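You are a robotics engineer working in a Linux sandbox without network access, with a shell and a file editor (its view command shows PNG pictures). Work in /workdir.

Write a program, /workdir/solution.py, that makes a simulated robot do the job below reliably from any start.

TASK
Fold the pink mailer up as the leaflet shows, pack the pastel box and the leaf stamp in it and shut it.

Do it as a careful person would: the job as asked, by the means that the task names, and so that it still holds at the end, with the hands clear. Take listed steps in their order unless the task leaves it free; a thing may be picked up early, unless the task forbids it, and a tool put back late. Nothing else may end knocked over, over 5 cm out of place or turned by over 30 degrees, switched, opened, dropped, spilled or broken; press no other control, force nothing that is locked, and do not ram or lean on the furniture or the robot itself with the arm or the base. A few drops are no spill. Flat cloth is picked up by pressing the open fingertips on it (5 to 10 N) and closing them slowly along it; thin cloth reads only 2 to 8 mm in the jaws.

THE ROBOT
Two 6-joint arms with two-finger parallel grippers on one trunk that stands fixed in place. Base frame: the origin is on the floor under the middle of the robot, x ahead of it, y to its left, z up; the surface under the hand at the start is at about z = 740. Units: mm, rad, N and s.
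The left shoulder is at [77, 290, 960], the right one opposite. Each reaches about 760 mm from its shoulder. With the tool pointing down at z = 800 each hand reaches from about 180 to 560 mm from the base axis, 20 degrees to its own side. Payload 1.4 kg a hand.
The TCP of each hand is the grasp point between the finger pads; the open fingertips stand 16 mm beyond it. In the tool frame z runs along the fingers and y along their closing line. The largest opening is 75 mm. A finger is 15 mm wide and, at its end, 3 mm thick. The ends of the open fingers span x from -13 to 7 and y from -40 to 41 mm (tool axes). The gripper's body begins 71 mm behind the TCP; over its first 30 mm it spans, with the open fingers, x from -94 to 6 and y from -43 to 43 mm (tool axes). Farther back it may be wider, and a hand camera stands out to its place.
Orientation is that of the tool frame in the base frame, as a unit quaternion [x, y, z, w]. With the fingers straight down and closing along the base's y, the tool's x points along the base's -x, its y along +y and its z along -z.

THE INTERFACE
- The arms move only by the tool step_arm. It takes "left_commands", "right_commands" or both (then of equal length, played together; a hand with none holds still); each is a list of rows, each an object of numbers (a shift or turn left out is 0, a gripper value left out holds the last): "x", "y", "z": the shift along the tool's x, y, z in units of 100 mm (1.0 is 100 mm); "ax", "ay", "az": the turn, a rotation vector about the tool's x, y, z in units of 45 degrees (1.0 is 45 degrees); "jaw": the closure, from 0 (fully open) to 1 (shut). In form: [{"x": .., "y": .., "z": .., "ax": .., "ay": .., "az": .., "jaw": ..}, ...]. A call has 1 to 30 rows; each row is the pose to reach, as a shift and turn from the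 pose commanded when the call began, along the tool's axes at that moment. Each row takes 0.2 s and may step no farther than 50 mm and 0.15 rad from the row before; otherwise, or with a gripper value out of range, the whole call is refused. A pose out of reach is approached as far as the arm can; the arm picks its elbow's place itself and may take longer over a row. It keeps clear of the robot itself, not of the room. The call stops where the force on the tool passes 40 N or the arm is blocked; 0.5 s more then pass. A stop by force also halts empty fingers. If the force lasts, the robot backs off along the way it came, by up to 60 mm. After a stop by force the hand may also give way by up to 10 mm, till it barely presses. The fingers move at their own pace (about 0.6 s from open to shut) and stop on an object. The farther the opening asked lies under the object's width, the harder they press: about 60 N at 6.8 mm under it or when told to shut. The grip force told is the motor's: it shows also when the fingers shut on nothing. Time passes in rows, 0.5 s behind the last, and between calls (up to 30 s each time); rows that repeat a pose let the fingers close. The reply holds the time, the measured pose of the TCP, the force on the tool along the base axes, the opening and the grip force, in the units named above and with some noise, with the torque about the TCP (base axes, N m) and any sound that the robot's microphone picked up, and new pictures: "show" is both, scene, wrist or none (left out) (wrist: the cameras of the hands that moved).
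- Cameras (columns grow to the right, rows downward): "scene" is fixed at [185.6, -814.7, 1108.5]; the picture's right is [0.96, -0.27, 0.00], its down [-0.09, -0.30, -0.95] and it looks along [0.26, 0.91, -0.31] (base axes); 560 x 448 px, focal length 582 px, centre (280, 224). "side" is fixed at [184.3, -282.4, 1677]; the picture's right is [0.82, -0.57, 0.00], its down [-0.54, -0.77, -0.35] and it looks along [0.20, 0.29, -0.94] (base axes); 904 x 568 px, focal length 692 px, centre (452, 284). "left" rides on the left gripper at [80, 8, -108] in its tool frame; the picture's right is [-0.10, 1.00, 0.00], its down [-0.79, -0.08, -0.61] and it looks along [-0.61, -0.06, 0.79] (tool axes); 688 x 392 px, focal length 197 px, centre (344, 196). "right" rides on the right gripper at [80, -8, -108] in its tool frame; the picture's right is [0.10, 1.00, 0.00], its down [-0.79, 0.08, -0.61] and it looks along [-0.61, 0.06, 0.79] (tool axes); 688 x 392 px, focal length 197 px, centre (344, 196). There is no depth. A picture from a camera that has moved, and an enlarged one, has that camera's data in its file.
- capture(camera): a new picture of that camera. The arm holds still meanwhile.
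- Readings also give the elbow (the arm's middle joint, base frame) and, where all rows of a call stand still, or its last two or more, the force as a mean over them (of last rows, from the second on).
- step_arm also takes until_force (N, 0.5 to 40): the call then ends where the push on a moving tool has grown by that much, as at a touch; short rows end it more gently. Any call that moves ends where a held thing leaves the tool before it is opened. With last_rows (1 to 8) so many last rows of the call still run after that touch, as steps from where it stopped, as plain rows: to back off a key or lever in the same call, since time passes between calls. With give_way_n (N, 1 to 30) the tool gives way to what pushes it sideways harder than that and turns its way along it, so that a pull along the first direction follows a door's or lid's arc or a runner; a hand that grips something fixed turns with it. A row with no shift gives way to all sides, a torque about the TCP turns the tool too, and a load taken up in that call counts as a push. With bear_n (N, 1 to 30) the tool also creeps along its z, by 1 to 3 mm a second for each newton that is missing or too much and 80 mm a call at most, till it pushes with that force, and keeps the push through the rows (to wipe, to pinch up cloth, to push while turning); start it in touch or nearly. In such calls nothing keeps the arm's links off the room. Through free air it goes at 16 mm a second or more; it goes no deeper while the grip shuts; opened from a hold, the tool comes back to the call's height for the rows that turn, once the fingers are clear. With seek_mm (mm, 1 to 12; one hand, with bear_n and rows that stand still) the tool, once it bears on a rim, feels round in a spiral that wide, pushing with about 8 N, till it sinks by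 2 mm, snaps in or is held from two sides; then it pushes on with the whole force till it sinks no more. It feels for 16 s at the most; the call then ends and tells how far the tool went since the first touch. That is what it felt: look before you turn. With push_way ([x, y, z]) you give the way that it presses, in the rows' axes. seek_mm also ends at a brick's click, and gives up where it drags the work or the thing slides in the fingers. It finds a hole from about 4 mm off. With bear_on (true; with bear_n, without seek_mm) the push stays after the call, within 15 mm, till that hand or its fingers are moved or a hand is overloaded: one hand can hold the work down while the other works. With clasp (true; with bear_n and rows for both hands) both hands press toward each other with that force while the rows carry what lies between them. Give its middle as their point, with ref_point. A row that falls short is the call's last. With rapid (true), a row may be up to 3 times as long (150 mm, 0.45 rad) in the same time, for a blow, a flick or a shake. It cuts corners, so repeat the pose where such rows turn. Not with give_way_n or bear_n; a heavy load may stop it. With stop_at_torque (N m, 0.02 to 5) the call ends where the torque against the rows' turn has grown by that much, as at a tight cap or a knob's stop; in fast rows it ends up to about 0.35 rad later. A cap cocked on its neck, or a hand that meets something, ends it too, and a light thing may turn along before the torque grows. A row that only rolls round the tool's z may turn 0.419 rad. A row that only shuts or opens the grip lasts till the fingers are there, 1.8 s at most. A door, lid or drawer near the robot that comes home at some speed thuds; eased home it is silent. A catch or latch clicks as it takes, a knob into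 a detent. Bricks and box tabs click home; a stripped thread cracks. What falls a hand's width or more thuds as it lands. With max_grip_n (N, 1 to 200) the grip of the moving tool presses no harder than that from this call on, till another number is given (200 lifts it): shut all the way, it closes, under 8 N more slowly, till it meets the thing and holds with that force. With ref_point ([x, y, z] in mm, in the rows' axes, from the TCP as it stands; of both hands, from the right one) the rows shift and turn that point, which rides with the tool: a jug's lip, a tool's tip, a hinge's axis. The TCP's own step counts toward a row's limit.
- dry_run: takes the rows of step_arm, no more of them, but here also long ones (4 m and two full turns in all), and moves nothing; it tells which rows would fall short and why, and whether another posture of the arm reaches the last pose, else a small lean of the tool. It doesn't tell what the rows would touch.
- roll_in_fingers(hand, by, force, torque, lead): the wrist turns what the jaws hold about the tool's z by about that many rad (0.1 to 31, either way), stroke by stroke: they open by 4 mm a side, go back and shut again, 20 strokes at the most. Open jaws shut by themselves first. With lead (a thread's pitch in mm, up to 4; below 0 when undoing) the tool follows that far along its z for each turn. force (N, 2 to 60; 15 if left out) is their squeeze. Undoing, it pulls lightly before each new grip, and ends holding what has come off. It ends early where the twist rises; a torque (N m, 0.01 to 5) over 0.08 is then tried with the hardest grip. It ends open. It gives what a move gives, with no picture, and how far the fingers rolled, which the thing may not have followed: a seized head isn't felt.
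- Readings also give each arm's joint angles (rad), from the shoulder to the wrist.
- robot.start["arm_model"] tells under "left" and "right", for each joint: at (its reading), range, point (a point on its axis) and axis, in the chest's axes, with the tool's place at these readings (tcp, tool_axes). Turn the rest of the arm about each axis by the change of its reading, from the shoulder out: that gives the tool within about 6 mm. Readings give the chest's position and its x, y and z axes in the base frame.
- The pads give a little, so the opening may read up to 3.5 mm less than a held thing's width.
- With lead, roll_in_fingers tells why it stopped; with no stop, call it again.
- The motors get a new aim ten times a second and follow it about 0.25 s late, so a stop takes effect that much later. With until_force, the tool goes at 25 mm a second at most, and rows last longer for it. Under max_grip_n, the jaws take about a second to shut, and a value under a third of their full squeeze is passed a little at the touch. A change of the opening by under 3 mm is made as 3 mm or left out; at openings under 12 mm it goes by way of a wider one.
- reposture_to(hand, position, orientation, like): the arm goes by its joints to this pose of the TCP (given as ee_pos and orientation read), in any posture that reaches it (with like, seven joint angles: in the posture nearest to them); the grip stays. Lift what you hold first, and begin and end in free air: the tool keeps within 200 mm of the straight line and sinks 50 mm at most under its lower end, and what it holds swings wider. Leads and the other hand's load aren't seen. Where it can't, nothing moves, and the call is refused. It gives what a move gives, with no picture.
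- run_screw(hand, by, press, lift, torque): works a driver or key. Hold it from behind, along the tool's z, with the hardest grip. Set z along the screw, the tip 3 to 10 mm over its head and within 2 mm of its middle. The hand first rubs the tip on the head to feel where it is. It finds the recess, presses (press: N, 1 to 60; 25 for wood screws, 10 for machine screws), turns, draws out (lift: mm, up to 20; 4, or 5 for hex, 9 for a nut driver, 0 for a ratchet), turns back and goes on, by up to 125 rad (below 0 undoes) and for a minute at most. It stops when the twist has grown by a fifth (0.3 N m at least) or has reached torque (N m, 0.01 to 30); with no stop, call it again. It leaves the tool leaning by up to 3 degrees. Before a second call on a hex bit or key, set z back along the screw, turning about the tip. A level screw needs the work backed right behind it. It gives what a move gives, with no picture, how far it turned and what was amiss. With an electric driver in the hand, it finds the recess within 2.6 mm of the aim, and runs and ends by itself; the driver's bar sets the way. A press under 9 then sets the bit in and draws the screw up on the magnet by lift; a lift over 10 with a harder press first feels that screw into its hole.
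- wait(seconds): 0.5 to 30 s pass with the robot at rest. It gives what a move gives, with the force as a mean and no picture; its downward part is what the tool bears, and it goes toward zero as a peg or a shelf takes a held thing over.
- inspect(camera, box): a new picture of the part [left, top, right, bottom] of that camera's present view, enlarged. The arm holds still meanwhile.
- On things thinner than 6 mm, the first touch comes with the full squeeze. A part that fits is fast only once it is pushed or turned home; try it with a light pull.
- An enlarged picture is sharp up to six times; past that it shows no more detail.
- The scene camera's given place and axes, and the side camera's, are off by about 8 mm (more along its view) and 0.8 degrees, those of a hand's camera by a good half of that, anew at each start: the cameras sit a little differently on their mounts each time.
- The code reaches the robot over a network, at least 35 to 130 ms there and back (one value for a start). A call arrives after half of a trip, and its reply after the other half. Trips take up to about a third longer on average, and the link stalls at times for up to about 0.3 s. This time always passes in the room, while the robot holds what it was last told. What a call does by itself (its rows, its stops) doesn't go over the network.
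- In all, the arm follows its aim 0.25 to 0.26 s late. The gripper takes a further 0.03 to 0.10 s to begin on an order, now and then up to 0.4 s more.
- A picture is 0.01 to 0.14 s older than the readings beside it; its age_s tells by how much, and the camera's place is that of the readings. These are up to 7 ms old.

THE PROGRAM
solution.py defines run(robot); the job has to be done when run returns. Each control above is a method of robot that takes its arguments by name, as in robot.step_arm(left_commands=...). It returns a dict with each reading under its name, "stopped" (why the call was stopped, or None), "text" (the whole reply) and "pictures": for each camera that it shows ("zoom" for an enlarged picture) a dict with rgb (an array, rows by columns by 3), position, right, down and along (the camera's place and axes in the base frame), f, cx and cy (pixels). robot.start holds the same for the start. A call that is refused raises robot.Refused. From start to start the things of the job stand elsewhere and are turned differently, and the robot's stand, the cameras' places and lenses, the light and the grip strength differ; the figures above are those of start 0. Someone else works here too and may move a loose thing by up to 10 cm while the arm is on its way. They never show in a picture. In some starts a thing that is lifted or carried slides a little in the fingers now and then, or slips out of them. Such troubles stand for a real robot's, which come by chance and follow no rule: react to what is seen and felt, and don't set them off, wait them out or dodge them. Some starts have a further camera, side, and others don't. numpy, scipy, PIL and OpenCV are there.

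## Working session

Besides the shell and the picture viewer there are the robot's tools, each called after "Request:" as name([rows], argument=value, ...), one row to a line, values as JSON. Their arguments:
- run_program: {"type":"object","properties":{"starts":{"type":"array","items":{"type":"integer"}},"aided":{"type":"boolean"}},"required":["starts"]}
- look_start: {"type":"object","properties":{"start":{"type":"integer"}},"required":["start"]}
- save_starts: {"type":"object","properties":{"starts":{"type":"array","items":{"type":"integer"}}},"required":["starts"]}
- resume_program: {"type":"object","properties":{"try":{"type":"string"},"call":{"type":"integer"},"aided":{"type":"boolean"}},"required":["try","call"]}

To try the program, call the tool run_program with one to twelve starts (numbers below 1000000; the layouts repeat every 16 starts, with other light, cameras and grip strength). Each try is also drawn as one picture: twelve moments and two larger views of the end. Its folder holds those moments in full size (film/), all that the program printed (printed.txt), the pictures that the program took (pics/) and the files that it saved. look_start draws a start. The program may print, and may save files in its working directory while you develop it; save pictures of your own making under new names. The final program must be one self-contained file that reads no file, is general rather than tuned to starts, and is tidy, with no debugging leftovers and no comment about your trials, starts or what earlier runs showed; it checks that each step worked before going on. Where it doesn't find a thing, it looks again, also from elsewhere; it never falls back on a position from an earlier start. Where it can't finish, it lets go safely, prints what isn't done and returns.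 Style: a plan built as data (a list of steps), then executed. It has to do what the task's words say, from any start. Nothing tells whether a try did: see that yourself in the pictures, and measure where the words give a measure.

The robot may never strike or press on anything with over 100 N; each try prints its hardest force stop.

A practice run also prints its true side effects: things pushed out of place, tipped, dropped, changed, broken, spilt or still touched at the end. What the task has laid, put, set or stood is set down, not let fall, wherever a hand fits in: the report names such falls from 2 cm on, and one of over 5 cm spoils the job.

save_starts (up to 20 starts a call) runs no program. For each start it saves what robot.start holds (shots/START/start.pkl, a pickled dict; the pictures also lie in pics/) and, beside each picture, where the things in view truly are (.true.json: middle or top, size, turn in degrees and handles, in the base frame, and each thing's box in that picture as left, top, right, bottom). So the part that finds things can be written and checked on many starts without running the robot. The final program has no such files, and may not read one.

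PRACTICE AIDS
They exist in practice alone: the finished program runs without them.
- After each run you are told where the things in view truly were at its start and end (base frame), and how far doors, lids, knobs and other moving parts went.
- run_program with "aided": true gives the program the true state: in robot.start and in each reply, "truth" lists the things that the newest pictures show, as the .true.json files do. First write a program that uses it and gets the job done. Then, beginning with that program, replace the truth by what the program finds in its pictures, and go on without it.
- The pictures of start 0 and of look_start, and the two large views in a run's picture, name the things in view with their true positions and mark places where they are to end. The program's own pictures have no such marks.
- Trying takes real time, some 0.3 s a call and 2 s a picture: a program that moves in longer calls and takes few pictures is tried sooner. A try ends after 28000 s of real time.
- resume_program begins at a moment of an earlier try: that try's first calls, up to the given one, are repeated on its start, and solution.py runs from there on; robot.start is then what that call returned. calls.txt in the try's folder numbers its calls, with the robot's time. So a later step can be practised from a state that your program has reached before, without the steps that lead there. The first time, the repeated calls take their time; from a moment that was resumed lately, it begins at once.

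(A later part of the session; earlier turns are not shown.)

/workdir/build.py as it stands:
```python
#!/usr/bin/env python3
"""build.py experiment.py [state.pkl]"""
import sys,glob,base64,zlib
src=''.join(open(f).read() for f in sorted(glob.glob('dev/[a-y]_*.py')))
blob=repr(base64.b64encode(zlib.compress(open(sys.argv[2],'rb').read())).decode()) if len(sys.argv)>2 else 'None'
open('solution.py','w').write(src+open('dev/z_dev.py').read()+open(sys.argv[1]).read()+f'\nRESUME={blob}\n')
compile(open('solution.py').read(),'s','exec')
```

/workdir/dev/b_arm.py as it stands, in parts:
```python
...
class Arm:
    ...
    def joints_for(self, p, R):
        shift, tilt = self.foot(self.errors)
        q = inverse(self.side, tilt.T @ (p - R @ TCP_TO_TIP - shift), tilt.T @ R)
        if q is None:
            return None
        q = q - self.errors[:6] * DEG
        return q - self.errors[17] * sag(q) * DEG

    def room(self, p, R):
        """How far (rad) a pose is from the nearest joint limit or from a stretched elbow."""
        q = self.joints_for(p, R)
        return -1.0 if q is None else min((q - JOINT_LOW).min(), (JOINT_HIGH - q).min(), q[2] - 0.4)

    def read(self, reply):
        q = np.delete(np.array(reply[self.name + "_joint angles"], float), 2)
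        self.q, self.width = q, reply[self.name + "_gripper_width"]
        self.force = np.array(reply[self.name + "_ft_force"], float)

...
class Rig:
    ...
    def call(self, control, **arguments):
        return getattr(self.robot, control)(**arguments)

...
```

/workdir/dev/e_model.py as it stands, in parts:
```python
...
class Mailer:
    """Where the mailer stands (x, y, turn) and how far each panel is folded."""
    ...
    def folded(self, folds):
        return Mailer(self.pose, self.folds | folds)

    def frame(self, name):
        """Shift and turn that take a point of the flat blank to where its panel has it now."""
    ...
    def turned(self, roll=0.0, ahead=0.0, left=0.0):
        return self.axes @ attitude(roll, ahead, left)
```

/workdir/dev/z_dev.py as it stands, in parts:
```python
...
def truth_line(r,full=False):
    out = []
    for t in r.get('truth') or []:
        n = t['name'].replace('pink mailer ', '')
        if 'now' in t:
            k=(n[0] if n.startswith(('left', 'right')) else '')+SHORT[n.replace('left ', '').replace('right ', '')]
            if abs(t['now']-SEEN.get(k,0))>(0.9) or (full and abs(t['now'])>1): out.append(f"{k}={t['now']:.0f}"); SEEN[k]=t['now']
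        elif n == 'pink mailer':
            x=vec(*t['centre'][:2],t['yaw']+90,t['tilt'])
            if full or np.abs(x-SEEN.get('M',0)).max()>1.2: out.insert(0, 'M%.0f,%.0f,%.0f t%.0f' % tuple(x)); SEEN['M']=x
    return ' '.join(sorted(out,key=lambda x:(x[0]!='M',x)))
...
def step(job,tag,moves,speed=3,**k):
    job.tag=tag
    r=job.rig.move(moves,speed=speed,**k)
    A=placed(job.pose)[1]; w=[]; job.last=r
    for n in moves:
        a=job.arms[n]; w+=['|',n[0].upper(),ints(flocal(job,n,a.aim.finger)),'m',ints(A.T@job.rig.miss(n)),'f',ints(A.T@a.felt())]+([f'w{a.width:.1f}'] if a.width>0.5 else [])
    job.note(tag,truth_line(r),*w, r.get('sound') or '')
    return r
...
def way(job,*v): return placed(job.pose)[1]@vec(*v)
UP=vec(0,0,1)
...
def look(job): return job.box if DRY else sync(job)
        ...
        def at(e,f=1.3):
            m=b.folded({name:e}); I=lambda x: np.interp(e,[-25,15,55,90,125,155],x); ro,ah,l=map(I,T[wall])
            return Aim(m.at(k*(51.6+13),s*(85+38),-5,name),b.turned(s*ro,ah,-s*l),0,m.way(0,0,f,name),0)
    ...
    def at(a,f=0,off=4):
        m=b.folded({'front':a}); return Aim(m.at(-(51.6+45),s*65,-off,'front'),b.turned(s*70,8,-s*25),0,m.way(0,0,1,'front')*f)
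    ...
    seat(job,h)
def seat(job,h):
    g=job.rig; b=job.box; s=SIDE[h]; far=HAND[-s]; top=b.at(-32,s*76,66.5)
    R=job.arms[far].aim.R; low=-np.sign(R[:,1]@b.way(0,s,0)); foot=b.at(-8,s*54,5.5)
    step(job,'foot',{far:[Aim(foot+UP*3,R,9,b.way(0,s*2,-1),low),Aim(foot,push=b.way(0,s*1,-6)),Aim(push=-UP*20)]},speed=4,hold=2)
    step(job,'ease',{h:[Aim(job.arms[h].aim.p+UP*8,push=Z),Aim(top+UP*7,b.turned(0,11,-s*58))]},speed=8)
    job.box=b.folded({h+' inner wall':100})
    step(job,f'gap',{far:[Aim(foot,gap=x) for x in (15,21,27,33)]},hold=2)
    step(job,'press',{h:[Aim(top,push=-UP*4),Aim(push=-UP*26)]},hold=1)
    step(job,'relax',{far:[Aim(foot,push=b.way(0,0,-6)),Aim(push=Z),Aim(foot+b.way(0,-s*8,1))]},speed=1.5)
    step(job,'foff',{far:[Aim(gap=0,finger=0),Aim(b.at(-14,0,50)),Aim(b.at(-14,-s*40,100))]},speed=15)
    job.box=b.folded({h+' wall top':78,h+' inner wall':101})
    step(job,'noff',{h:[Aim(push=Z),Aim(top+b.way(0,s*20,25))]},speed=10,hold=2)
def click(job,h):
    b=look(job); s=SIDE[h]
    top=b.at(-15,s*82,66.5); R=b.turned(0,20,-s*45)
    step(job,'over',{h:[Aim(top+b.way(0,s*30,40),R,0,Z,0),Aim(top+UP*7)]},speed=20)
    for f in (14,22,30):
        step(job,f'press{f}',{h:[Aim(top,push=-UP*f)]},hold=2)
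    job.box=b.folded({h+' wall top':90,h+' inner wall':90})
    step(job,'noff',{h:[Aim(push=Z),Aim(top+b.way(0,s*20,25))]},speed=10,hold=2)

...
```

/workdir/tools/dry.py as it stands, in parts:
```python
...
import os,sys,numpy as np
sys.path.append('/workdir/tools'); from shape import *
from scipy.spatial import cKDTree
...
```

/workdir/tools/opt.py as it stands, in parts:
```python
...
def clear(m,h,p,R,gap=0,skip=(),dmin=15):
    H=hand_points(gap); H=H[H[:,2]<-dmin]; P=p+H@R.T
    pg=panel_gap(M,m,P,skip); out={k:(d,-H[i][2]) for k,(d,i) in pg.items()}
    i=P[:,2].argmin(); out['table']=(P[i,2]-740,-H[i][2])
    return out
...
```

Request:
resume_program(try="057_start3", call=181, aided=true)

```text
start 3: the program ran to its end; ended at 840 s after 58 calls; force stops 0; side effects: swap box left inner is still touched; picture: runs/058_start3/film.png
truly, at the start (base frame, mm): pink mailer middle [375.0, -65.0, 741.0], turned -95.0 degrees; pastel box middle [371.0, 290.0, 749.0], turned -29.0 degrees; pink mailer inside top [379.0, -66.0, 743.0], turned -95.0 degrees; leaf stamp middle [412.0, -328.0, 749.0], turned -77.0 degrees; pink mailer right wall top middle [363.0, -218.0, 741.0], turned to -0.0 degrees (shut 90.0, open 0.0); pink mailer right outer wall middle [365.0, -184.0, 741.0], turned to -0.0 degrees (shut 90.0, open 0.0); pink mailer right inner wall middle [360.0, -251.0, 741.0], turned to -0.0 degrees (shut 90.0, open 0.0); pink mailer right front ear middle [286.0, -166.0, 741.0], turned to -0.0 degrees (shut 90.0, open 0.0); pink mailer left front ear middle [303.0, 48.0, 741.0], turned to -0.0 degrees (shut 90.0, open 0.0); pink mailer left inner wall middle [389.0, 120.0, 741.0], turned to -0.0 degrees (shut 90.0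, open 0.0); pink mailer left wall top middle [387.0, 87.0, 741.0], turned to -0.0 degrees (shut 90.0, open 0.0); pink mailer left outer wall middle [384.0, 53.0, 741.0], turned to -0.0 degrees (shut 90.0, open 0.0); pink mailer right back ear middle [447.0, -179.0, 741.0], turned to 0.0 degrees (shut 90.0, open 0.0); pink mailer front wall middle [293.0, -59.0, 741.0], turned to 0.0 degrees (shut 90.0, open 0.0); pink mailer left back ear middle [463.0, 35.0, 741.0], turned to 0.0 degrees (shut 90.0, open 0.0); pink mailer back wall middle [457.0, -72.0, 741.0], turned to -0.0 degrees (shut 90.0, open 0.0)
truly, at the end (base frame, mm): pink mailer middle [387.0, -18.0, 741.0], turned -86.0 degrees; pastel box middle [371.0, 290.0, 749.0], turned -29.0 degrees; leaf stamp middle [412.0, -328.0, 749.0], turned -77.0 degrees; pink mailer left inner wall middle [380.0, 79.0, 800.0], turned to 71.6 degrees (shut 90.0, open 0.0); pink mailer left front ear middle [348.0, 61.0, 773.0], turned to 98.0 degrees (shut 90.0, open 0.0); pink mailer left wall top middle [378.0, 108.0, 792.0], turned to 47.8 degrees (shut 90.0, open 0.0); pink mailer left outer wall middle [379.0, 90.0, 765.0], turned to 50.5 degrees (shut 90.0, open 0.0); pink mailer left back ear middle [415.0, 66.0, 773.0], turned to 98.1 degrees (shut 90.0, open 0.0); pink mailer left lid wing middle [447.0, 86.0, 851.0], turned to 0.3 degrees (shut 90.0, open 0.0); pink mailer front wall middle [332.0, -22.0, 771.0], turned to 81.9 degrees (shut 90.0, open 0.0); pink mailer back wall middle [443.0, -14.0, 772.0], turned to 81.9 degrees (shut 90.0, open 0.0); pink mailer lid middle [454.0, -13.0, 851.0], turned to -0.4 degrees (shut 90.0, open 0.0); pink mailer right wall top middle [393.0, -103.0, 804.0], turned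 to 69.8 degrees (shut 90.0, open 0.0); pink mailer right lid wing middle [461.0, -112.0, 851.0], turned to 0.5 degrees (shut 90.0, open 0.0); pink mailer right front ear middle [360.0, -105.0, 773.0], turned to 89.4 degrees (shut 90.0, open 0.0); pink mailer right outer wall middle [394.0, -106.0, 772.0], turned to 89.7 degrees (shut 90.0, open 0.0)
truly, parts that move: pink mailer right wall top turns from 90 (shut) to 0 (open) degrees: -0 at the start, -0 to 86.5 on the way, 69.8 at the end; pink mailer right outer wall turns from 90 (shut) to 0 (open) degrees: -0 at the start, -0.2 to 91.4 on the way, 89.7 at the end; pink mailer right inner wall turns from 90 (shut) to 0 (open) degrees: -0 at the start, -0 to 116 on the way, 108.1 at the end; pink mailer right front ear turns from 90 (shut) to 0 (open) degrees: -0 at the start, -6.7 to 153.7 on the way, 89.4 at the end; pink mailer left front ear turns from 90 (shut) to 0 (open) degrees: -0 at the start, -6.7 to 157.8 on the way, 98 at the end; pink mailer left inner wall turns from 90 (shut) to 0 (open) degrees: -0 at the start, -0 to 109 on the way, 71.6 at the end; pink mailer left wall top turns from 90 (shut) to 0 (open) degrees: -0 at the start, -0 to 77.3 on the way, 47.8 at the end; pink mailer left outer wall turns from 90 (shut) to 0 (open) degrees: -0 at the start, -0.2 to 92.5 on the way, 50.5 at the end
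```

```bash
cd /workdir && ./lg 200 | tail -n +14
```

```text
[201] ease lbe=89 lfe=89 lo=89 | L -31,75,73 m 1,-1,-1 f -1,2,0 
[202] gap li=109 lo=90 lt=69 | R -13,48,2 m -4,-7,-5 f 2,3,-23 w31.0 
[203] press B=80 F=80 | L -37,79,56 m -5,3,-11 f 1,0,-24 
[204] relax | R -7,50,8 m 1,3,2 f -1,-2,1 w32.6 
[205] foff li=107 lt=71 | R -15,-39,101 m -1,1,1 f 0,0,0 
[206] noff | L -31,95,93 m 1,-1,1 f 0,1,1 
[210] holdF li=90 lo=87 lt=54 | L -3,35,5 m -3,2,-2 f 0,0,-16 w25.0 
[213] down | R -30,-226,0 m -6,0,-1 f 1,0,-3 w60.2 
[214] edge | R -28,-213,0 m -4,3,-1 f 0,3,-3 w60.5 
[215] a5 ri=2 ro=5 rt=3 | R -29,-212,14 m -4,3,1 f 1,4,0 w60.2 
[216] a15 ri=8 ro=9 rt=8 | R -28,-207,35 m -4,4,0 f 1,3,0 w60.5 
[217] a28 ri=11 ro=19 rt=12 | R -28,-195,60 m -4,5,-1 f 0,3,1 w60.2 
[218] a42 ro=34 | R -27,-175,85 m -3,7,-2 f 0,2,0 w60.2 
[220] off ri=1 ro=14 rt=1 | R -22,-228,43 m 1,2,2 f 0,0,0 w60.2 
[221] hook | R -17,-203,9 m -1,1,1 f 0,0,0 
[222] raise rbe=98 rfe=98 ri=11 ro=91 rt=76 | R -18,-62,67 m -2,-2,-3 f 1,2,-5 
[224] take M394,-19,0 t0 lbe=86 lfe=86 li=63 rbe=88 rfe=88 ri=34 ro=84 | L -15,-35,58 m -1,-1,2 f 0,0,-1 
[225] cap B=81 F=81 rt=78 | R -18,-83,66 m -4,-1,0 f 1,0,-6 
[226] w160 rbe=89 rfe=89 ri=86 ro=89 rt=82 | L -10,-59,18 m -2,2,-2 f 0,-3,-2 
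[227] foot M398,-22,-2 t0 ri=89 rt=79 | L -14,-48,0 m -6,6,-5 f 1,-2,-22 w8.6 
[228] ease | R -31,-76,74 m 1,0,0 f 0,0,0 
[229] gap ri=113 ro=90 rt=67 | L -11,-47,1 m -3,10,-7 f 1,-3,-22 w26.6 
[230] press | R -34,-78,61 m -2,-2,-5 f 0,1,-25 
[231] relax ri=116 rt=64 | L -8,-50,7 m 1,-2,-1 f -1,2,3 w26.9 
[232] foff M388,-12,3 t5 L=-0 li=60 lo=43 ri=107 rt=71 | L -14,40,100 m 0,0,0 f 0,1,0 
[233] noff M387,-18,4 t0 | R -32,-97,91 m 0,-1,0 f 0,1,0 
[236] over li=69 lo=48 lt=47 | L -17,82,72 m -2,0,-2 f 0,0,1 
[237] press14 lbe=96 lfe=96 li=71 lo=50 rt=70 | L -17,81,65 m -2,-1,-1 f 0,1,-14 
[238] press22 lbe=98 lfe=98 | L -21,84,59 m -6,2,-7 f 0,1,-21 
[239] TEXT left hand out of reach, approached as far as the arm can: row 1 (row 1: the arm would meet the robot's body; short by 21.0 mm and 0.07 rad)
TROUBLE press30 a pose is out of reach
runs/058_start3
```

```bash
cd /workdir && for i in 29 30 31; do echo "=== $i"; cat ex/$i.py; done; for d in runs/04[5-9]*; do echo $d; cut -c1-200 $d/log.txt | sed -E 's/ (B|F|L|T|rw|lw|r[a-z]+|l[bf]e)=-?[0-9.]+//g; s/\[ +/[/g; s/  +/ /g; s/M[0-9,-]+ -?[0-9]+ t[0-9]+//' | tail -9; done | head -70
```

```text
=== 29
def experiment(job):
    g=job.rig; b=look(job); h='left'; s=1; wall=h+' inner wall'
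    R=b.turned(0,16,0)
    step(job,'low',{h:[Aim(b.at(-5,58,30),R,0,Z,0,False),Aim(b.at(-5,60,16))]},speed=8)
    for v,f in ((68,1),(73,2),(75,4),(75,7)):
        r=step(job,f'push{f}',{h:Aim(b.at(-5,v,16),push=b.way(0,f,0))},speed=4,hold=2)
    snap(job,'pushed',half=170)
    step(job,'back',{h:Aim(b.at(-5,50,16),push=Z)},speed=4,hold=2)
    step(job,'up',{h:Aim(b.at(-5,50,90))},speed=14,hold=2)
    save(job,'pushed')
    leave(job,h)
    snap(job,'left',half=170)
=== 30
def experiment(job):
    g=job.rig; b=look(job); h='left'
    roll_strip(job,h)
    leave(job,h)
    snap(job,'left',half=170)
    save(job,'lwall')
=== 31
def experiment(job):
    g=job.rig; b=look(job); h='left'; s=1; wall=h+' inner wall'
    def at(o,w,rho,lam,gap=0,f=1,off=2.5,ahead=16,t=None):
        t=w/2 if t is None else t
        m=b.folded({h+' outer wall':o,h+' wall top':t,wall:w-t}); R=b.turned(0,ahead,-s*lam)
        return Aim(m.at(-12,s*(156.1+rho),-off,wall),R,gap,m.way(0,0,f,wall),-np.sign(R[:,1]@b.way(0,s,0)))
    a=at(0,0,85,52,f=0,off=-8); c=at(0,0,48,52,f=0,off=-8)
    step(job,'hook',{h:[Aim(a.p+UP*20,a.R,0,Z,a.finger),a,c]},speed=10)
    step(job,'up',{h:[at(*x) for x in [(25,10,45,52,0,1),(50,15,45,48,0,1),(75,15,45,40,0,1),(89,25,45,28,0,1.2),(89,58,45,16,0,1.8),(89,58,45,16,25,1.8),(89,58,45,16,50,1.8),(89,58,45,16,72,1.8),(89,90,44,14,72,2.4)]]},speed=8)
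    job.box=b.folded({h+' outer wall':90,h+' wall top':80,wall:10})
    step(job,'in',{h:[at(90,92,20,10,48,4,t=70),at(90,92,3,8,30,6,t=80)]},speed=8)
    step(job,'press',{h:at(90,92,4,8,30,10,t=85)},hold=8)
    save(job,'pre')
    step(job,'out',{h:[at(90,95,15,8,42,4,t=80),at(90,110,42,13,66,2.4,t=80)]},speed=8)
    step(job,'w140',{h:at(90,140,44,8,50,2,t=80)},speed=8)
    for w,gap in ((155,36),(165,28),(172,22),(178,18),(183,15)):
        step(job,f'w{w}',{h:at(90,w,46,1,gap,2,off=0,t=80)},speed=5,hold=3)
    save(job,'closed')
    step(job,'shut',{h:Aim(shut=True)},speed=4,hold=6,max_grip_n=8)
    step(job,'drag',{h:Aim(push=-UP*14)},speed=4,hold=2)
    snap(job,'shut',half=170)
    step(job,'open',{h:Aim(gap=36,finger=0,shut=False,push=Z)},hold=4,max_grip_n=200)
runs/045_start3
[228] o89w90  li=22.6 lo=90.2 lt=60.7 | L [-13.3 38.3 72.6] miss [-1.2 -2.3 0.1] f [0.3 0.3 -2.5] w 72.3 
[229] o89w115  li=46.1 lo=89.9 lt=63.1 | L [-13.1 43.5 52.1] miss [-1.1 1. -0.2] f [0.6 0.3 -3.4] w 66.6 
[230] o89w140  li=60.9 lo=88.6 lt=74.1 | L [-12.8 54.3 35.5] miss [-1. 1.7 -0.2] f [0.1 0.8 -1.1] w 49.6 
[231] near  li=77.8 lo=88.5 lt=74.8 | L [-10.9 64.8 29.9] miss [1.1 -0.8 5.1] f [0.7 -0.7 -2.7] w 28.5 
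[232] shut  li=110.5 lo=89.9 lt=69.5 | L [-11.1 83. 25.9] miss [0.9 2.5 5.5] f [0.9 -1.2 -3.6] w 9.0 
[233] shut  li=110.5 lo=89.9 lt=69.5 | L [-11.1 87.5 25.8] R [-4.1 -35.8 4.3]
[234] open  li=96.6 lo=88.8 lt=63.6 | L [-10.4 87.9 26.6] miss [1.6 2.9 6.3] f [0.8 -1.3 -4. ] w 35.8 
[235] up  li=56.3 lo=50.5 lt=39.0 | L [-13.1 86.9 89.9] miss [-1.1 -1.1 -0.1] f [0.1 0.1 0. ] w 35.8 
[237] left  li=56.3 lt=39.0 | L [-14.7 199.2 123.6] R [-4.1 -35.8 4.3]
runs/046_start3
[230] w155  li=45.5 lo=58.8 lt=32.3 | L [-18.1 73.1 22.2] miss [-6. 12.4 0.3] f [0.7 0.1 -2.1] w 36.5 
[231] w165  li=37.0 lo=67.9 lt=38.2 | L [-19.4 76.7 24.8] miss [-7.2 11.4 6.1] f [2. -0.1 -5.3] w 33.9 
[232] w172  li=36.5 lo=72.3 lt=38.7 | L [-19. 78.5 24.9] miss [-6.8 10.5 7.7] f [2.2 0.1 -5.6] w 33.6 
[233] w178  li=36.0 lo=72.6 lt=38.8 | L [-19.4 79.6 25. ] miss [-7.3 8.8 8.4] f [2.2 0.3 -5.9] w 33.6 
[234] w183  li=35.6 lo=72.6 lt=38.8 | L [-19.7 80.2 24.6] miss [-7.6 6.8 8.1] f [2.4 0.7 -5.2] w 33.3 
[235] shut  li=36.2 lo=63.9 lt=38.7 | L [-17.4 78.2 25.3] miss [-5.3 5.2 8.6] f [1.7 1.1 -4.4] w 34.2 
[236] drag  li=38.7 lo=54.7 lt=40.5 | L [-18.1 75.6 20.5] miss [-6.1 3.3 3.7] f [1. -0.1 -15.4] w 35.5 
[237] shut  li=38.7 lo=54.7 lt=40.5 | L [-18.2 93.3 22. ] R [-14.8 -200.9 120.3]
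[238] open  li=40.3 lo=53.0 lt=37.9 | L [-13.1 90.6 24.1] miss [-1. 0.6 5.8] f [0.3 0.2 -1.3] w 35.8 
runs/047_start3
[228] w155  li=72.3 lo=88.5 lt=80.0 | L [-11.3 63.4 23.8] miss [0.5 2.7 1.2] f [0.2 1.3 -2. ] w 36.2 
[229] w165  li=84.1 lo=88.9 lt=79.3 | L [-11.9 69.8 20. ] miss [0.1 1.7 0.4] f [0.1 1.5 -1.1] w 28.2 
[230] w172  li=88.4 lo=89.0 lt=78.9 | L [-11.7 72.9 18.6] miss [0.3 -0.6 0.4] f [0.1 1.7 -0.7] w 22.4 
[231] w178  li=90.9 lo=89.1 lt=78.3 | L [-11.1 75.3 19.2] miss [1. -2.9 1.4] f [0.1 2.2 -0.6] w 18.6 
[232] w183  li=98.2 lo=89.2 lt=73.9 | L [-11.8 78.4 18.7] miss [0.2 -3.9 0.9] f [0.4 2.4 -0.4] w 15.4 
[233] shut  li=109.4 lo=89.8 lt=69.4 | L [-11.7 83.4 18.9] miss [0.3 -1.6 1.2] f [0.1 2.3 -0.3] w 9.9 
[234] drag  li=109.5 lo=89.8 lt=69.4 | L [-12.9 82.7 17.4] miss [-0.9 -2.3 -0.3] f [-0.1 0.7 -13.5] w 9.9 
[235] shut  li=109.5 lo=89.8 lt=69.4 | L [-12.9 87.7 17.2] R [-4.3 -35.5 4.3]
[236] open  li=101.7 lo=89.2 lt=65.9 | L [-17.3 90.3 14.9] miss [-5.3 0.3 -2.6] f [0. 0.7 1.7] w 36.2 
runs/048_start3
[235] g40  li=110.2 lo=89.9 lt=69.9 | L [-11.5 82. 19.3] miss [0.5 -2.7 1.6] f [0.2 0.4 -0.6] w 8.6 
[236] g12  li=110.2 lo=89.9 lt=69.9 | L [-12.2 82.5 18.8] miss [-0.2 -2.2 1.2] f [0.1 0.4 -0.4] w 8.6 
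[237] g6  li=110.2 lo=89.9 lt=69.9 | L [-12.2 82.5 18.8] miss [-0.2 -2.2 1.2] f [0.1 0.4 -0.4] w 8.6 
[238] g3  li=110.2 lo=89.9 lt=69.8 | L [-12.2 82.5 18.8] miss [-0.2 -2.2 1.2] f [0.1 0.4 -0.4] w 8.6 
[239] g20  li=110.3 lo=89.9 lt=69.8 | L [-12.2 82.6 18.8] miss [-0.2 -2.1 1.2] f [0.2 0.3 -0.5] w 8.6 
[240] drag  li=110.2 lo=89.9 lt=69.9 | L [-18.4 86.1 13.9] miss [-6.3 1.4 -3.6] f [0.2 0.4 -26.4] w 8.6 
[241] g12  li=110.2 lo=89.9 lt=69.9 | L [-18.4 86.1 13.9] miss [-6.3 1.4 -3.6] f [0.2 0.4 -26.4] w 8.6 
[242] g6  li=110.1 lo=89.9 lt=70.0 | L [-18.1 86.4 13.9] miss [-6.1 1.7 -3.6] f [0.2 0.4 -26.4] w 8.6 
[244] open  li=109.2 lo=89.8 lt=69.4 | L [-16.2 93.2 13.7] miss [-4.2 4.2 -3.8] f [-0.2 0.1 2. ] w 35.8 
runs/049_start3
[238] open30  li=96.4 lo=88.9 lt=67.7 | L [-11.2 84.3 19.8] miss [0.8 -0.7 1.8] f [0.6 -0.5 -1.8] w 30.4 
[239] up  li=60.6 lo=50.6 lt=46.7 | L [-13.5 83.1 79.6] miss [-1.5 -1.9 -0.4] f [0.4 0.3 -0.1] w 30.4 
[240] above  li=65.9 lo=49.1 lt=49.9 | L [-4.4 83.1 69.7] miss [0.6 -0.9 1.7] f [0.1 -0.1 -0.4] w 0.0 
[241] p3  li=67.1 lo=48.7 lt=50.8 | L [-6. 84.7 66.4] miss [-1. 0.7 1.4] f [0.5 -0.5 -4.2] w 0.0 
[242] p8  li=67.2 lo=49.5 lt=50.8 | L [-6.6 84. 65.7] miss [-1.6 0. 0.7] f [0.6 -0.2 -9.2] w 0.0 
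[243] p14  li=67.3 lo=49.9 lt=50.8 | L [-7.1 84.3 64.5] miss [-2.1 0.3 -0.5] f [0.4 -0. -14.7] w 0.0 
[244] p22  li=67.5 lo=50.0 lt=50.8 | L [-10.2 86.4 61.8] miss [-5.2 2.4 -3.2] f [0.4 0.1 -21.7] w 0.0 
[246] off  li=60.6 lo=50.6 lt=46.7 | L [-5.4 81.8 91.7] miss [-0.4 -2.2 1.7] f [0.9 -0.1 -2.2] w 0.0 
[248] left  li=60.6 lt=46.7 | L [-15.6 199.2 121.5] R [-4.1 -36.8 4.3]
```

```bash
cd /workdir && python3 - <<'E'
s=open('dev/z_dev.py').read()
a=s.index("def seat(job,h):"); b=s.index('def click(job,h)')
s=s[:a]+'''def seat(job,h):
    g=job.rig; b=job.box; s=SIDE[h]; far=HAND[-s]; top=b.at(-32,s*76,66.5)
    R=job.arms[far].aim.R; low=-np.sign(R[:,1]@b.way(0,s,0)); foot=b.at(-6,s*51,5.5)
    step(job,'foot',{far:[Aim(foot+UP*4,R,0,b.way(0,s*1,-1),low),Aim(foot,push=b.way(0,s*1,-6)),Aim(push=-UP*20)]},speed=4,hold=1)
    step(job,'ease',{h:[Aim(job.arms[h].aim.p+UP*8,push=Z),Aim(top+UP*7,b.turned(0,11,-s*58))]},speed=8)
    job.box=b.folded({h+' inner wall':100})
    step(job,f'gap',{far:[Aim(foot,gap=x) for x in (12,17,22,27,32,37,42)]},hold=2)
    step(job,'press',{h:[Aim(top,push=-UP*4),Aim(push=-UP*26)]},hold=1)
    w=job.arms[far].width
    step(job,'relax',{far:[Aim(gap=w-8)]},hold=5,max_grip_n=3)
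    step(job,'foff',{far:[Aim(foot,gap=12),Aim(push=Z),Aim(gap=0,finger=0),Aim(b.at(-14,0,50)),Aim(b.at(-14,-s*40,100))]},speed=15,max_grip_n=200)
    job.box=b.folded({h+' wall top':78,h+' inner wall':101})
    step(job,'noff',{h:[Aim(push=Z),Aim(top+b.way(0,s*20,25))]},speed=10,hold=2)
'''+s[b:]
s=s.replace('''>(0.9) or (full and abs(t['now'])>1): out.append(f"{k}={t['now']:.0f}")''','''>(0.25 if k[1:] in ('i','t') else 0.9) or (full and abs(t['now'])>1): out.append(f"{k}={t['now']:.{1 if k[1:] in ('i','t') else 0}f}")''')
open('dev/z_dev.py','w').write(s)
E
cat > ex/40.py <<'E'
def experiment(job):
    g=job.rig; h='left' if g.n<200 else 'right'; b=look(job)
    seat(job,h)
    g.call('wait',seconds=5)
    click(job,h)
E
./build.py ex/40.py runs/057_start3/st_w160_197.pkl && python3 tools/dry.py
```

```text
198 foot: room 0.98 r3 hands 34 beam 94 table 19 r:lid=2@d66
200 gap: room 0.99 r3 hands 3 beam 93 table 19 r:lid=2@d66
201 press: room 0.67 l5 hands 2 beam 89 table 72 r:lid=2@d66 r:linner wall=1@d21
202 relax: room 1.02 r3 hands 6 beam 93 table 19 r:lid=2@d66
203 foff: room 0.83 r3 hands 30 beam 86 table 19 
dry ok 210
```

Request:
resume_program(try="057_start3", call=197, aided=true)

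```text
start 3: the program ran to its end; ended at 741 s after 4 calls; force stops 1, the hardest at 40 N; side effects: swap box left inner is still touched; picture: runs/059_start3/film.png
truly, at the start (base frame, mm): pink mailer middle [375.0, -65.0, 741.0], turned -95.0 degrees; pastel box middle [371.0, 290.0, 749.0], turned -29.0 degrees; pink mailer inside top [379.0, -66.0, 743.0], turned -95.0 degrees; leaf stamp middle [412.0, -328.0, 749.0], turned -77.0 degrees; pink mailer right wall top middle [363.0, -218.0, 741.0], turned to -0.0 degrees (shut 90.0, open 0.0); pink mailer right outer wall middle [365.0, -184.0, 741.0], turned to -0.0 degrees (shut 90.0, open 0.0); pink mailer right inner wall middle [360.0, -251.0, 741.0], turned to -0.0 degrees (shut 90.0, open 0.0); pink mailer right front ear middle [286.0, -166.0, 741.0], turned to -0.0 degrees (shut 90.0, open 0.0); pink mailer left front ear middle [303.0, 48.0, 741.0], turned to -0.0 degrees (shut 90.0, open 0.0); pink mailer left inner wall middle [389.0, 120.0, 741.0], turned to -0.0 degrees (shut 90.0, open 0.0); pink mailer left wall top middle [387.0, 87.0, 741.0], turned to -0.0 degrees (shut 90.0, open 0.0); pink mailer left outer wall middle [384.0, 53.0, 741.0], turned to -0.0 degrees (shut 90.0, open 0.0); pink mailer right back ear middle [447.0, -179.0, 741.0], turned to 0.0 degrees (shut 90.0, open 0.0); pink mailer front wall middle [293.0, -59.0, 741.0], turned to 0.0 degrees (shut 90.0, open 0.0); pink mailer left back ear middle [463.0, 35.0, 741.0], turned to 0.0 degrees (shut 90.0, open 0.0); pink mailer back wall middle [457.0, -72.0, 741.0], turned to -0.0 degrees (shut 90.0, open 0.0)
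truly, at the end (base frame, mm): pink mailer middle [410.0, 4.0, 741.0], turned -81.0 degrees; pastel box middle [371.0, 290.0, 749.0], turned -29.0 degrees; pink mailer inside top [414.0, 4.0, 743.0], turned -81.0 degrees; leaf stamp middle [412.0, -328.0, 749.0], turned -77.0 degrees; pink mailer front wall middle [353.0, -6.0, 771.0], turned to 79.4 degrees (shut 90.0, open 0.0); pink mailer left inner wall middle [395.0, 94.0, 806.0], turned to 70.3 degrees (shut 90.0, open 0.0); pink mailer left front ear middle [361.0, 83.0, 774.0], turned to 86.4 degrees (shut 90.0, open 0.0); pink mailer left wall top middle [390.0, 123.0, 796.0], turned to 39.5 degrees (shut 90.0, open 0.0); pink mailer left outer wall middle [393.0, 107.0, 767.0], turned to 56.9 degrees (shut 90.0, open 0.0); pink mailer back wall middle [466.0, 13.0, 772.0], turned to 80.2 degrees (shut 90.0, open 0.0); pink mailer left back ear middle [429.0, 94.0, 774.0], turned to 87.7 degrees (shut 90.0, open 0.0); pink mailer right front ear middle [390.0, -88.0, 774.0], turned to 85.3 degrees (shut 90.0, open 0.0); pink mailer left lid wing middle [463.0, 113.0, 851.0], turned to 0.3 degrees (shut 90.0, open 0.0); pink mailer right back ear middle [458.0, -76.0, 774.0], turned to 85.6 degrees (shut 90.0, open 0.0); pink mailer lid middle [479.0, 15.0, 851.0], turned to -0.3 degrees (shut 90.0, open 0.0); pink mailer right outer wall middle [429.0, -114.0, 742.0], turned to 0.3 degrees (shut 90.0, open 0.0)
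truly, parts that move: pink mailer right wall top turns from 90 (shut) to 0 (open) degrees: -0 at the start, -0 to 1.3 on the way, 1.2 at the end; pink mailer right outer wall turns from 90 (shut) to 0 (open) degrees: -0 at the start, -0 to 0.3 on the way, 0.3 at the end; pink mailer right inner wall turns from 90 (shut) to 0 (open) degrees: -0 at the start, -0 to 0.1 on the way, 0.1 at the end; pink mailer right front ear turns from 90 (shut) to 0 (open) degrees: -0 at the start, -0 to 85.7 on the way, 85.3 at the end; pink mailer left front ear turns from 90 (shut) to 0 (open) degrees: -0 at the start, -0 to 100.7 on the way, 86.4 at the end; pink mailer left inner wall turns from 90 (shut) to 0 (open) degrees: -0 at the start, -0 to 88 on the way, 70.3 at the end; pink mailer left wall top turns from 90 (shut) to 0 (open) degrees: -0 at the start, -0 to 77.1 on the way, 39.5 at the end; pink mailer left outer wall turns from 90 (shut) to 0 (open) degrees: -0 at the start, -0 to 91.9 on the way, 56.9 at the end
```

```bash
cd /workdir && ./lg 200; ./build.py ex/40.py runs/057_start3/st_w160_228.pkl
```

```text
[199] foot M393,-27,-1 t0 B=80 F=80 L=1 lbe=96 lfe=96 li=79.3 lo=91 lt=70.8 rbe=86 rfe=86 | R -16,46,0 m -10,-5,-6 f 1,1,-21 
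[200] ease lbe=89 lfe=89 li=77.8 lo=88 lt=69.3 | L -31,75,73 m 1,-1,0 f 0,1,0 
[201] TEXT stops so far: 1, the hardest at 40 N / stopped in row 9 (right hand): the force on the tool passed its limit at 40 N (the readings are from after the stop); the commanded pose is now the me
TROUBLE gap stopped in row 9 (right hand): the force on the tool passed its limit at 40 N (the readings are from after the stop); the commanded pose is now the measured one
runs/059_start3
```

Request:
resume_program(try="057_start3", call=228, aided=true)

```text
start 3: the program ran to its end; ended at 846 s after 13 calls; force stops 0; side effects: swap box right roll is still touched; picture: runs/060_start3/film.png
truly, at the start (base frame, mm): pink mailer middle [375.0, -65.0, 741.0], turned -95.0 degrees; pastel box middle [371.0, 290.0, 749.0], turned -29.0 degrees; pink mailer inside top [379.0, -66.0, 743.0], turned -95.0 degrees; leaf stamp middle [412.0, -328.0, 749.0], turned -77.0 degrees; pink mailer right wall top middle [363.0, -218.0, 741.0], turned to -0.0 degrees (shut 90.0, open 0.0); pink mailer right outer wall middle [365.0, -184.0, 741.0], turned to -0.0 degrees (shut 90.0, open 0.0); pink mailer right inner wall middle [360.0, -251.0, 741.0], turned to -0.0 degrees (shut 90.0, open 0.0); pink mailer right front ear middle [286.0, -166.0, 741.0], turned to -0.0 degrees (shut 90.0, open 0.0); pink mailer left front ear middle [303.0, 48.0, 741.0], turned to -0.0 degrees (shut 90.0, open 0.0); pink mailer left inner wall middle [389.0, 120.0, 741.0], turned to -0.0 degrees (shut 90.0, open 0.0); pink mailer left wall top middle [387.0, 87.0, 741.0], turned to -0.0 degrees (shut 90.0, open 0.0); pink mailer left outer wall middle [384.0, 53.0, 741.0], turned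 to -0.0 degrees (shut 90.0, open 0.0); pink mailer right back ear middle [447.0, -179.0, 741.0], turned to 0.0 degrees (shut 90.0, open 0.0); pink mailer front wall middle [293.0, -59.0, 741.0], turned to 0.0 degrees (shut 90.0, open 0.0); pink mailer left back ear middle [463.0, 35.0, 741.0], turned to 0.0 degrees (shut 90.0, open 0.0); pink mailer back wall middle [457.0, -72.0, 741.0], turned to -0.0 degrees (shut 90.0, open 0.0)
truly, at the end (base frame, mm): pink mailer middle [394.0, -28.0, 741.0], turned -98.0 degrees; pastel box middle [371.0, 290.0, 749.0], turned -29.0 degrees; leaf stamp middle [412.0, -328.0, 749.0], turned -77.0 degrees; pink mailer right wall top middle [382.0, -111.0, 802.0], turned to 94.2 degrees (shut 90.0, open 0.0); pink mailer right front ear middle [353.0, -107.0, 771.0], turned to 90.1 degrees (shut 90.0, open 0.0); pink mailer right outer wall middle [381.0, -115.0, 772.0], turned to 90.4 degrees (shut 90.0, open 0.0); pink mailer right inner wall middle [382.0, -108.0, 772.0], turned to 86.1 degrees (shut 90.0, open 0.0); pink mailer left wall top middle [407.0, 57.0, 802.0], turned to 91.1 degrees (shut 90.0, open 0.0); pink mailer right back ear middle [411.0, -116.0, 771.0], turned to 90.1 degrees (shut 90.0, open 0.0); pink mailer right lid wing middle [433.0, -134.0, 852.0], turned to 0.5 degrees (shut 90.0, open 0.0); pink mailer left inner wall middle [406.0, 53.0, 773.0], turned to 88.2 degrees (shut 90.0, open 0.0); pink mailer left front ear middle [378.0, 61.0, 771.0], turned to 89.4 degrees (shut 90.0, open 0.0); pink mailer left lid wing middle [462.0, 63.0, 852.0], turned to 0.3 degrees (shut 90.0, open 0.0); pink mailer left outer wall middle [407.0, 60.0, 772.0], turned to 89.5 degrees (shut 90.0, open 0.0);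 pink mailer lid middle [448.0, -36.0, 852.0], turned to -1.1 degrees (shut 90.0, open 0.0); pink mailer front wall middle [343.0, -20.0, 772.0], turned to 89.4 degrees (shut 90.0, open 0.0)
truly, parts that move: pink mailer right wall top turns from 90 (shut) to 0 (open) degrees: -0 at the start, -0 to 98.8 on the way, 94.2 at the end; pink mailer right outer wall turns from 90 (shut) to 0 (open) degrees: -0 at the start, -0 to 90.4 on the way, 90.4 at the end; pink mailer right inner wall turns from 90 (shut) to 0 (open) degrees: -0 at the start, -0 to 109.1 on the way, 86.1 at the end; pink mailer right front ear turns from 90 (shut) to 0 (open) degrees: -0 at the start, -0 to 90.1 on the way, 90.1 at the end; pink mailer left front ear turns from 90 (shut) to 0 (open) degrees: -0 at the start, -0 to 96.6 on the way, 89.4 at the end; pink mailer left inner wall turns from 90 (shut) to 0 (open) degrees: -0 at the start, -0 to 112.7 on the way, 88.2 at the end; pink mailer left wall top turns from 90 (shut) to 0 (open) degrees: -0 at the start, -0 to 91.6 on the way, 91.1 at the end; pink mailer left outer wall turns from 90 (shut) to 0 (open) degrees: -0 at the start, -0 to 91.4 on the way, 89.5 at the end
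```

```bash
cd /workdir && ./lg 200
```

```text
[230] foot M393,-25,-8 t0 B=88 F=89 L=-2 lfe=89 li=88.1 lo=90 lt=91.2 rbe=90 rfe=90 ri=56.7 ro=90 rt=98.7 | L -19,-49,0 m -13,2,-6 f 1,0,-19 
[231] ease | R -33,-76,73 m -1,0,0 f 0,0,0 
[232] gap M394,-27,-8 t0 L=-1 ri=109.1 rt=71.0 | L -17,-43,1 m -10,9,-6 f 3,-4,-25 w39.4 
[233] TEXT heard: click
[233] press ri=85.5 rt=94.9 | R -41,-80,56 m -9,-4,-10 f 0,0,-25 
[234] relax | L -18,-42,0 m -11,8,-6 f 2,-3,-23 w31.4 
[235] foff lbe=89 ri=85.1 rt=95.2 | L -15,40,99 m -1,0,-1 f 0,0,0 
[236] noff | R -32,-95,92 m 0,1,1 f 0,-1,1 
[238] over | R -17,-83,72 m -2,-1,-1 f 0,1,-1 
[239] press14 ri=86.1 rt=94.2 | R -20,-85,63 m -5,-3,-4 f 1,1,-13 
[240] press22 | R -25,-88,57 m -10,-6,-9 f 1,0,-21 
[241] TEXT right hand out of reach, approached as far as the arm can: row 1 (row 1: the arm would meet the robot's body; short by 19.0 mm and 0.07 rad)
TROUBLE press30 a pose is out of reach
runs/060_start3
```

```bash
cd /workdir && cat > /tmp/t.py <<'E'
import sys; sys.path.append('/workdir/tools'); from opt import *
W={f'{h} {p}':90 for h in SIDE for p in ('outer wall','wall top','inner wall','front ear','back ear')}|{'front':89,'back':88}
for h in SIDE:
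  s=SIDE[h]
  for inp in (20,35):
   for T in (0,40,80,110,140,160):
    m=Mailer((390,-20,0),W|{'tuck':T})
    # tool axes in the tuck's frame: z inward (and toward the hinge), x toward the hinge
    z=vec(-math.sin(inp*DEG),-s*math.cos(inp*DEG),0); x=vec(-math.cos(inp*DEG),s*math.sin(inp*DEG),0); R=m.frame('tuck')[1]@np.c_[x,np.cross(z,x),z]
    p=m.at(212.2+18,s*48,1.5,'tuck'); q=ARM[h].joints_for(p,R)
    c=clear(m,h,p,R,gap=3,skip=('tuck',),dmin=5); print(h[0],inp,T,round(ARM[h].room(p,R),2),q/DEG,[(n.replace(h+' ',''),round(d),int(x)) for n,(d,x) in c.items() if d<12])
E
python3 /tmp/t.py
```

```text
l 20 0 0.4 [ 16.4  26.8 103.8  12.9  25.2 -48.6] []
l 20 40 0.59 [ 20.2  16.2 133.9 -32.8  36.  -62.4] []
l 20 80 0.05 [ 23.1  33.2 148.  -85.2  42.9 -83.1] []
l 20 110 -0.5 [  22.9   56.8  141.1 -116.9   42.3 -100.3] [('lid', 10, 6)]
l 20 140 -0.77 [  20.6   74.   122.8 -131.8   36.9 -115.8] [('lid', 4, 6), ('front ear', 0, 72), ('wing', 2, 87), ('outer wall', -1, 78), ('wall top', -1, 78), ('inner wall', -1, 66)]
l 20 160 -0.84 [  18.6   81.9  107.1 -136.1   31.8 -124.1] [('back', 12, 87), ('lid', -1, 12), ('front ear', 0, 72), ('back ear', -1, 66), ('wing', -1, 54), ('outer wall', -1, 66), ('wall top', -1, 66), ('inner wall', -1, 66)]
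l 35 0 0.65 [ 20.5  28.2  90.8  36.   39.3 -56.4] []
l 35 40 0.75 [ 26.9   9.5 131.8 -17.8  55.2 -64.3] []
l 35 80 0.07 [ 32.3  29.1 152.3 -83.9  66.9 -83.1] []
l 35 110 -0.65 [  31.8   61.2  142.8 -125.2   65.9 -100.3] []
l 35 140 -0.92 [  27.6   81.8  118.2 -140.6   56.7 -114.3] [('front', -1, 102), ('lid', 5, 6), ('front ear', 0, 102), ('back ear', 1, 87), ('wing', 8, 87), ('outer wall', -1, 87), ('wall top', 0, 84), ('inner wall', -1, 84)]
l 35 160 -0.97 [  24.1   91.2   97.2 -143.5   48.7 -120.3] [('floor', 1, 102), ('front', 11, 102), ('back', -1, 87), ('lid', -1, 30), ('front ear', 0, 102), ('back ear', -1, 84), ('wing', -1, 42), ('outer wall', -1, 87), ('wall top', -1, 87), ('inner wall', -1, 84), ('table', -11, 185)]
r 20 0 0.35 [ 10.8  26.6 102.3  25.4  22.3 -60.3] []
r 20 40 0.49 [ 13.5  13.7 135.5 -26.7  30.1 -68.6] []
r 20 80 0.03 [ 15.6  31.9 151.2 -86.1  35.4 -84.5] []
r 20 110 -0.59 [  15.4   57.7  143.6 -121.9   34.9  -98.2] [('lid', 10, 6)]
r 20 140 -0.89 [  13.7   75.3  123.9 -138.9   30.9 -110.1] [('lid', 4, 6), ('front ear', 0, 72), ('wing', 2, 87), ('outer wall', -1, 78), ('wall top', -1, 78), ('inner wall', -1, 66)]
r 20 160 -0.99 [  12.4   83.4  107.  -144.5   27.1 -115.9] [('back', 12, 87), ('lid', -1, 12), ('front ear', 0, 72), ('back ear', -1, 66), ('wing', -1, 54), ('outer wall', -1, 66), ('wall top', -1, 66), ('inner wall', -1, 66)]
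r 35 0 0.61 [ 15.2  27.   91.9  42.3  37.3 -64.3] []
r 35 40 0.7 [ 20.2   6.2 134.7 -14.6  49.7 -69.1] []
r 35 80 0.03 [ 24.7  27.6 156.8 -86.5  59.3 -84.2] []
r 35 110 -0.75 [  24.3   62.7  146.4 -131.1   58.5  -98.6] []
r 35 140 -1.03 [  20.8   82.8  120.6 -146.7   51.  -109.9] [('front', -1, 102), ('lid', 5, 6), ('front ear', 0, 102), ('back ear', 1, 87), ('wing', 8, 87), ('outer wall', -1, 87), ('wall top', 0, 84), ('inner wall', -1, 84)]
r 35 160 -1.08 [  18.1   91.8   99.  -150.    44.6 -114.2] [('floor', 1, 102), ('front', 11, 102), ('back', -1, 87), ('lid', -1, 30), ('front ear', 0, 102), ('back ear', -1, 84), ('wing', -1, 42), ('outer wall', -1, 87), ('wall top', -1, 87), ('inner wall', -1, 84), ('table', -11, 185)]
```

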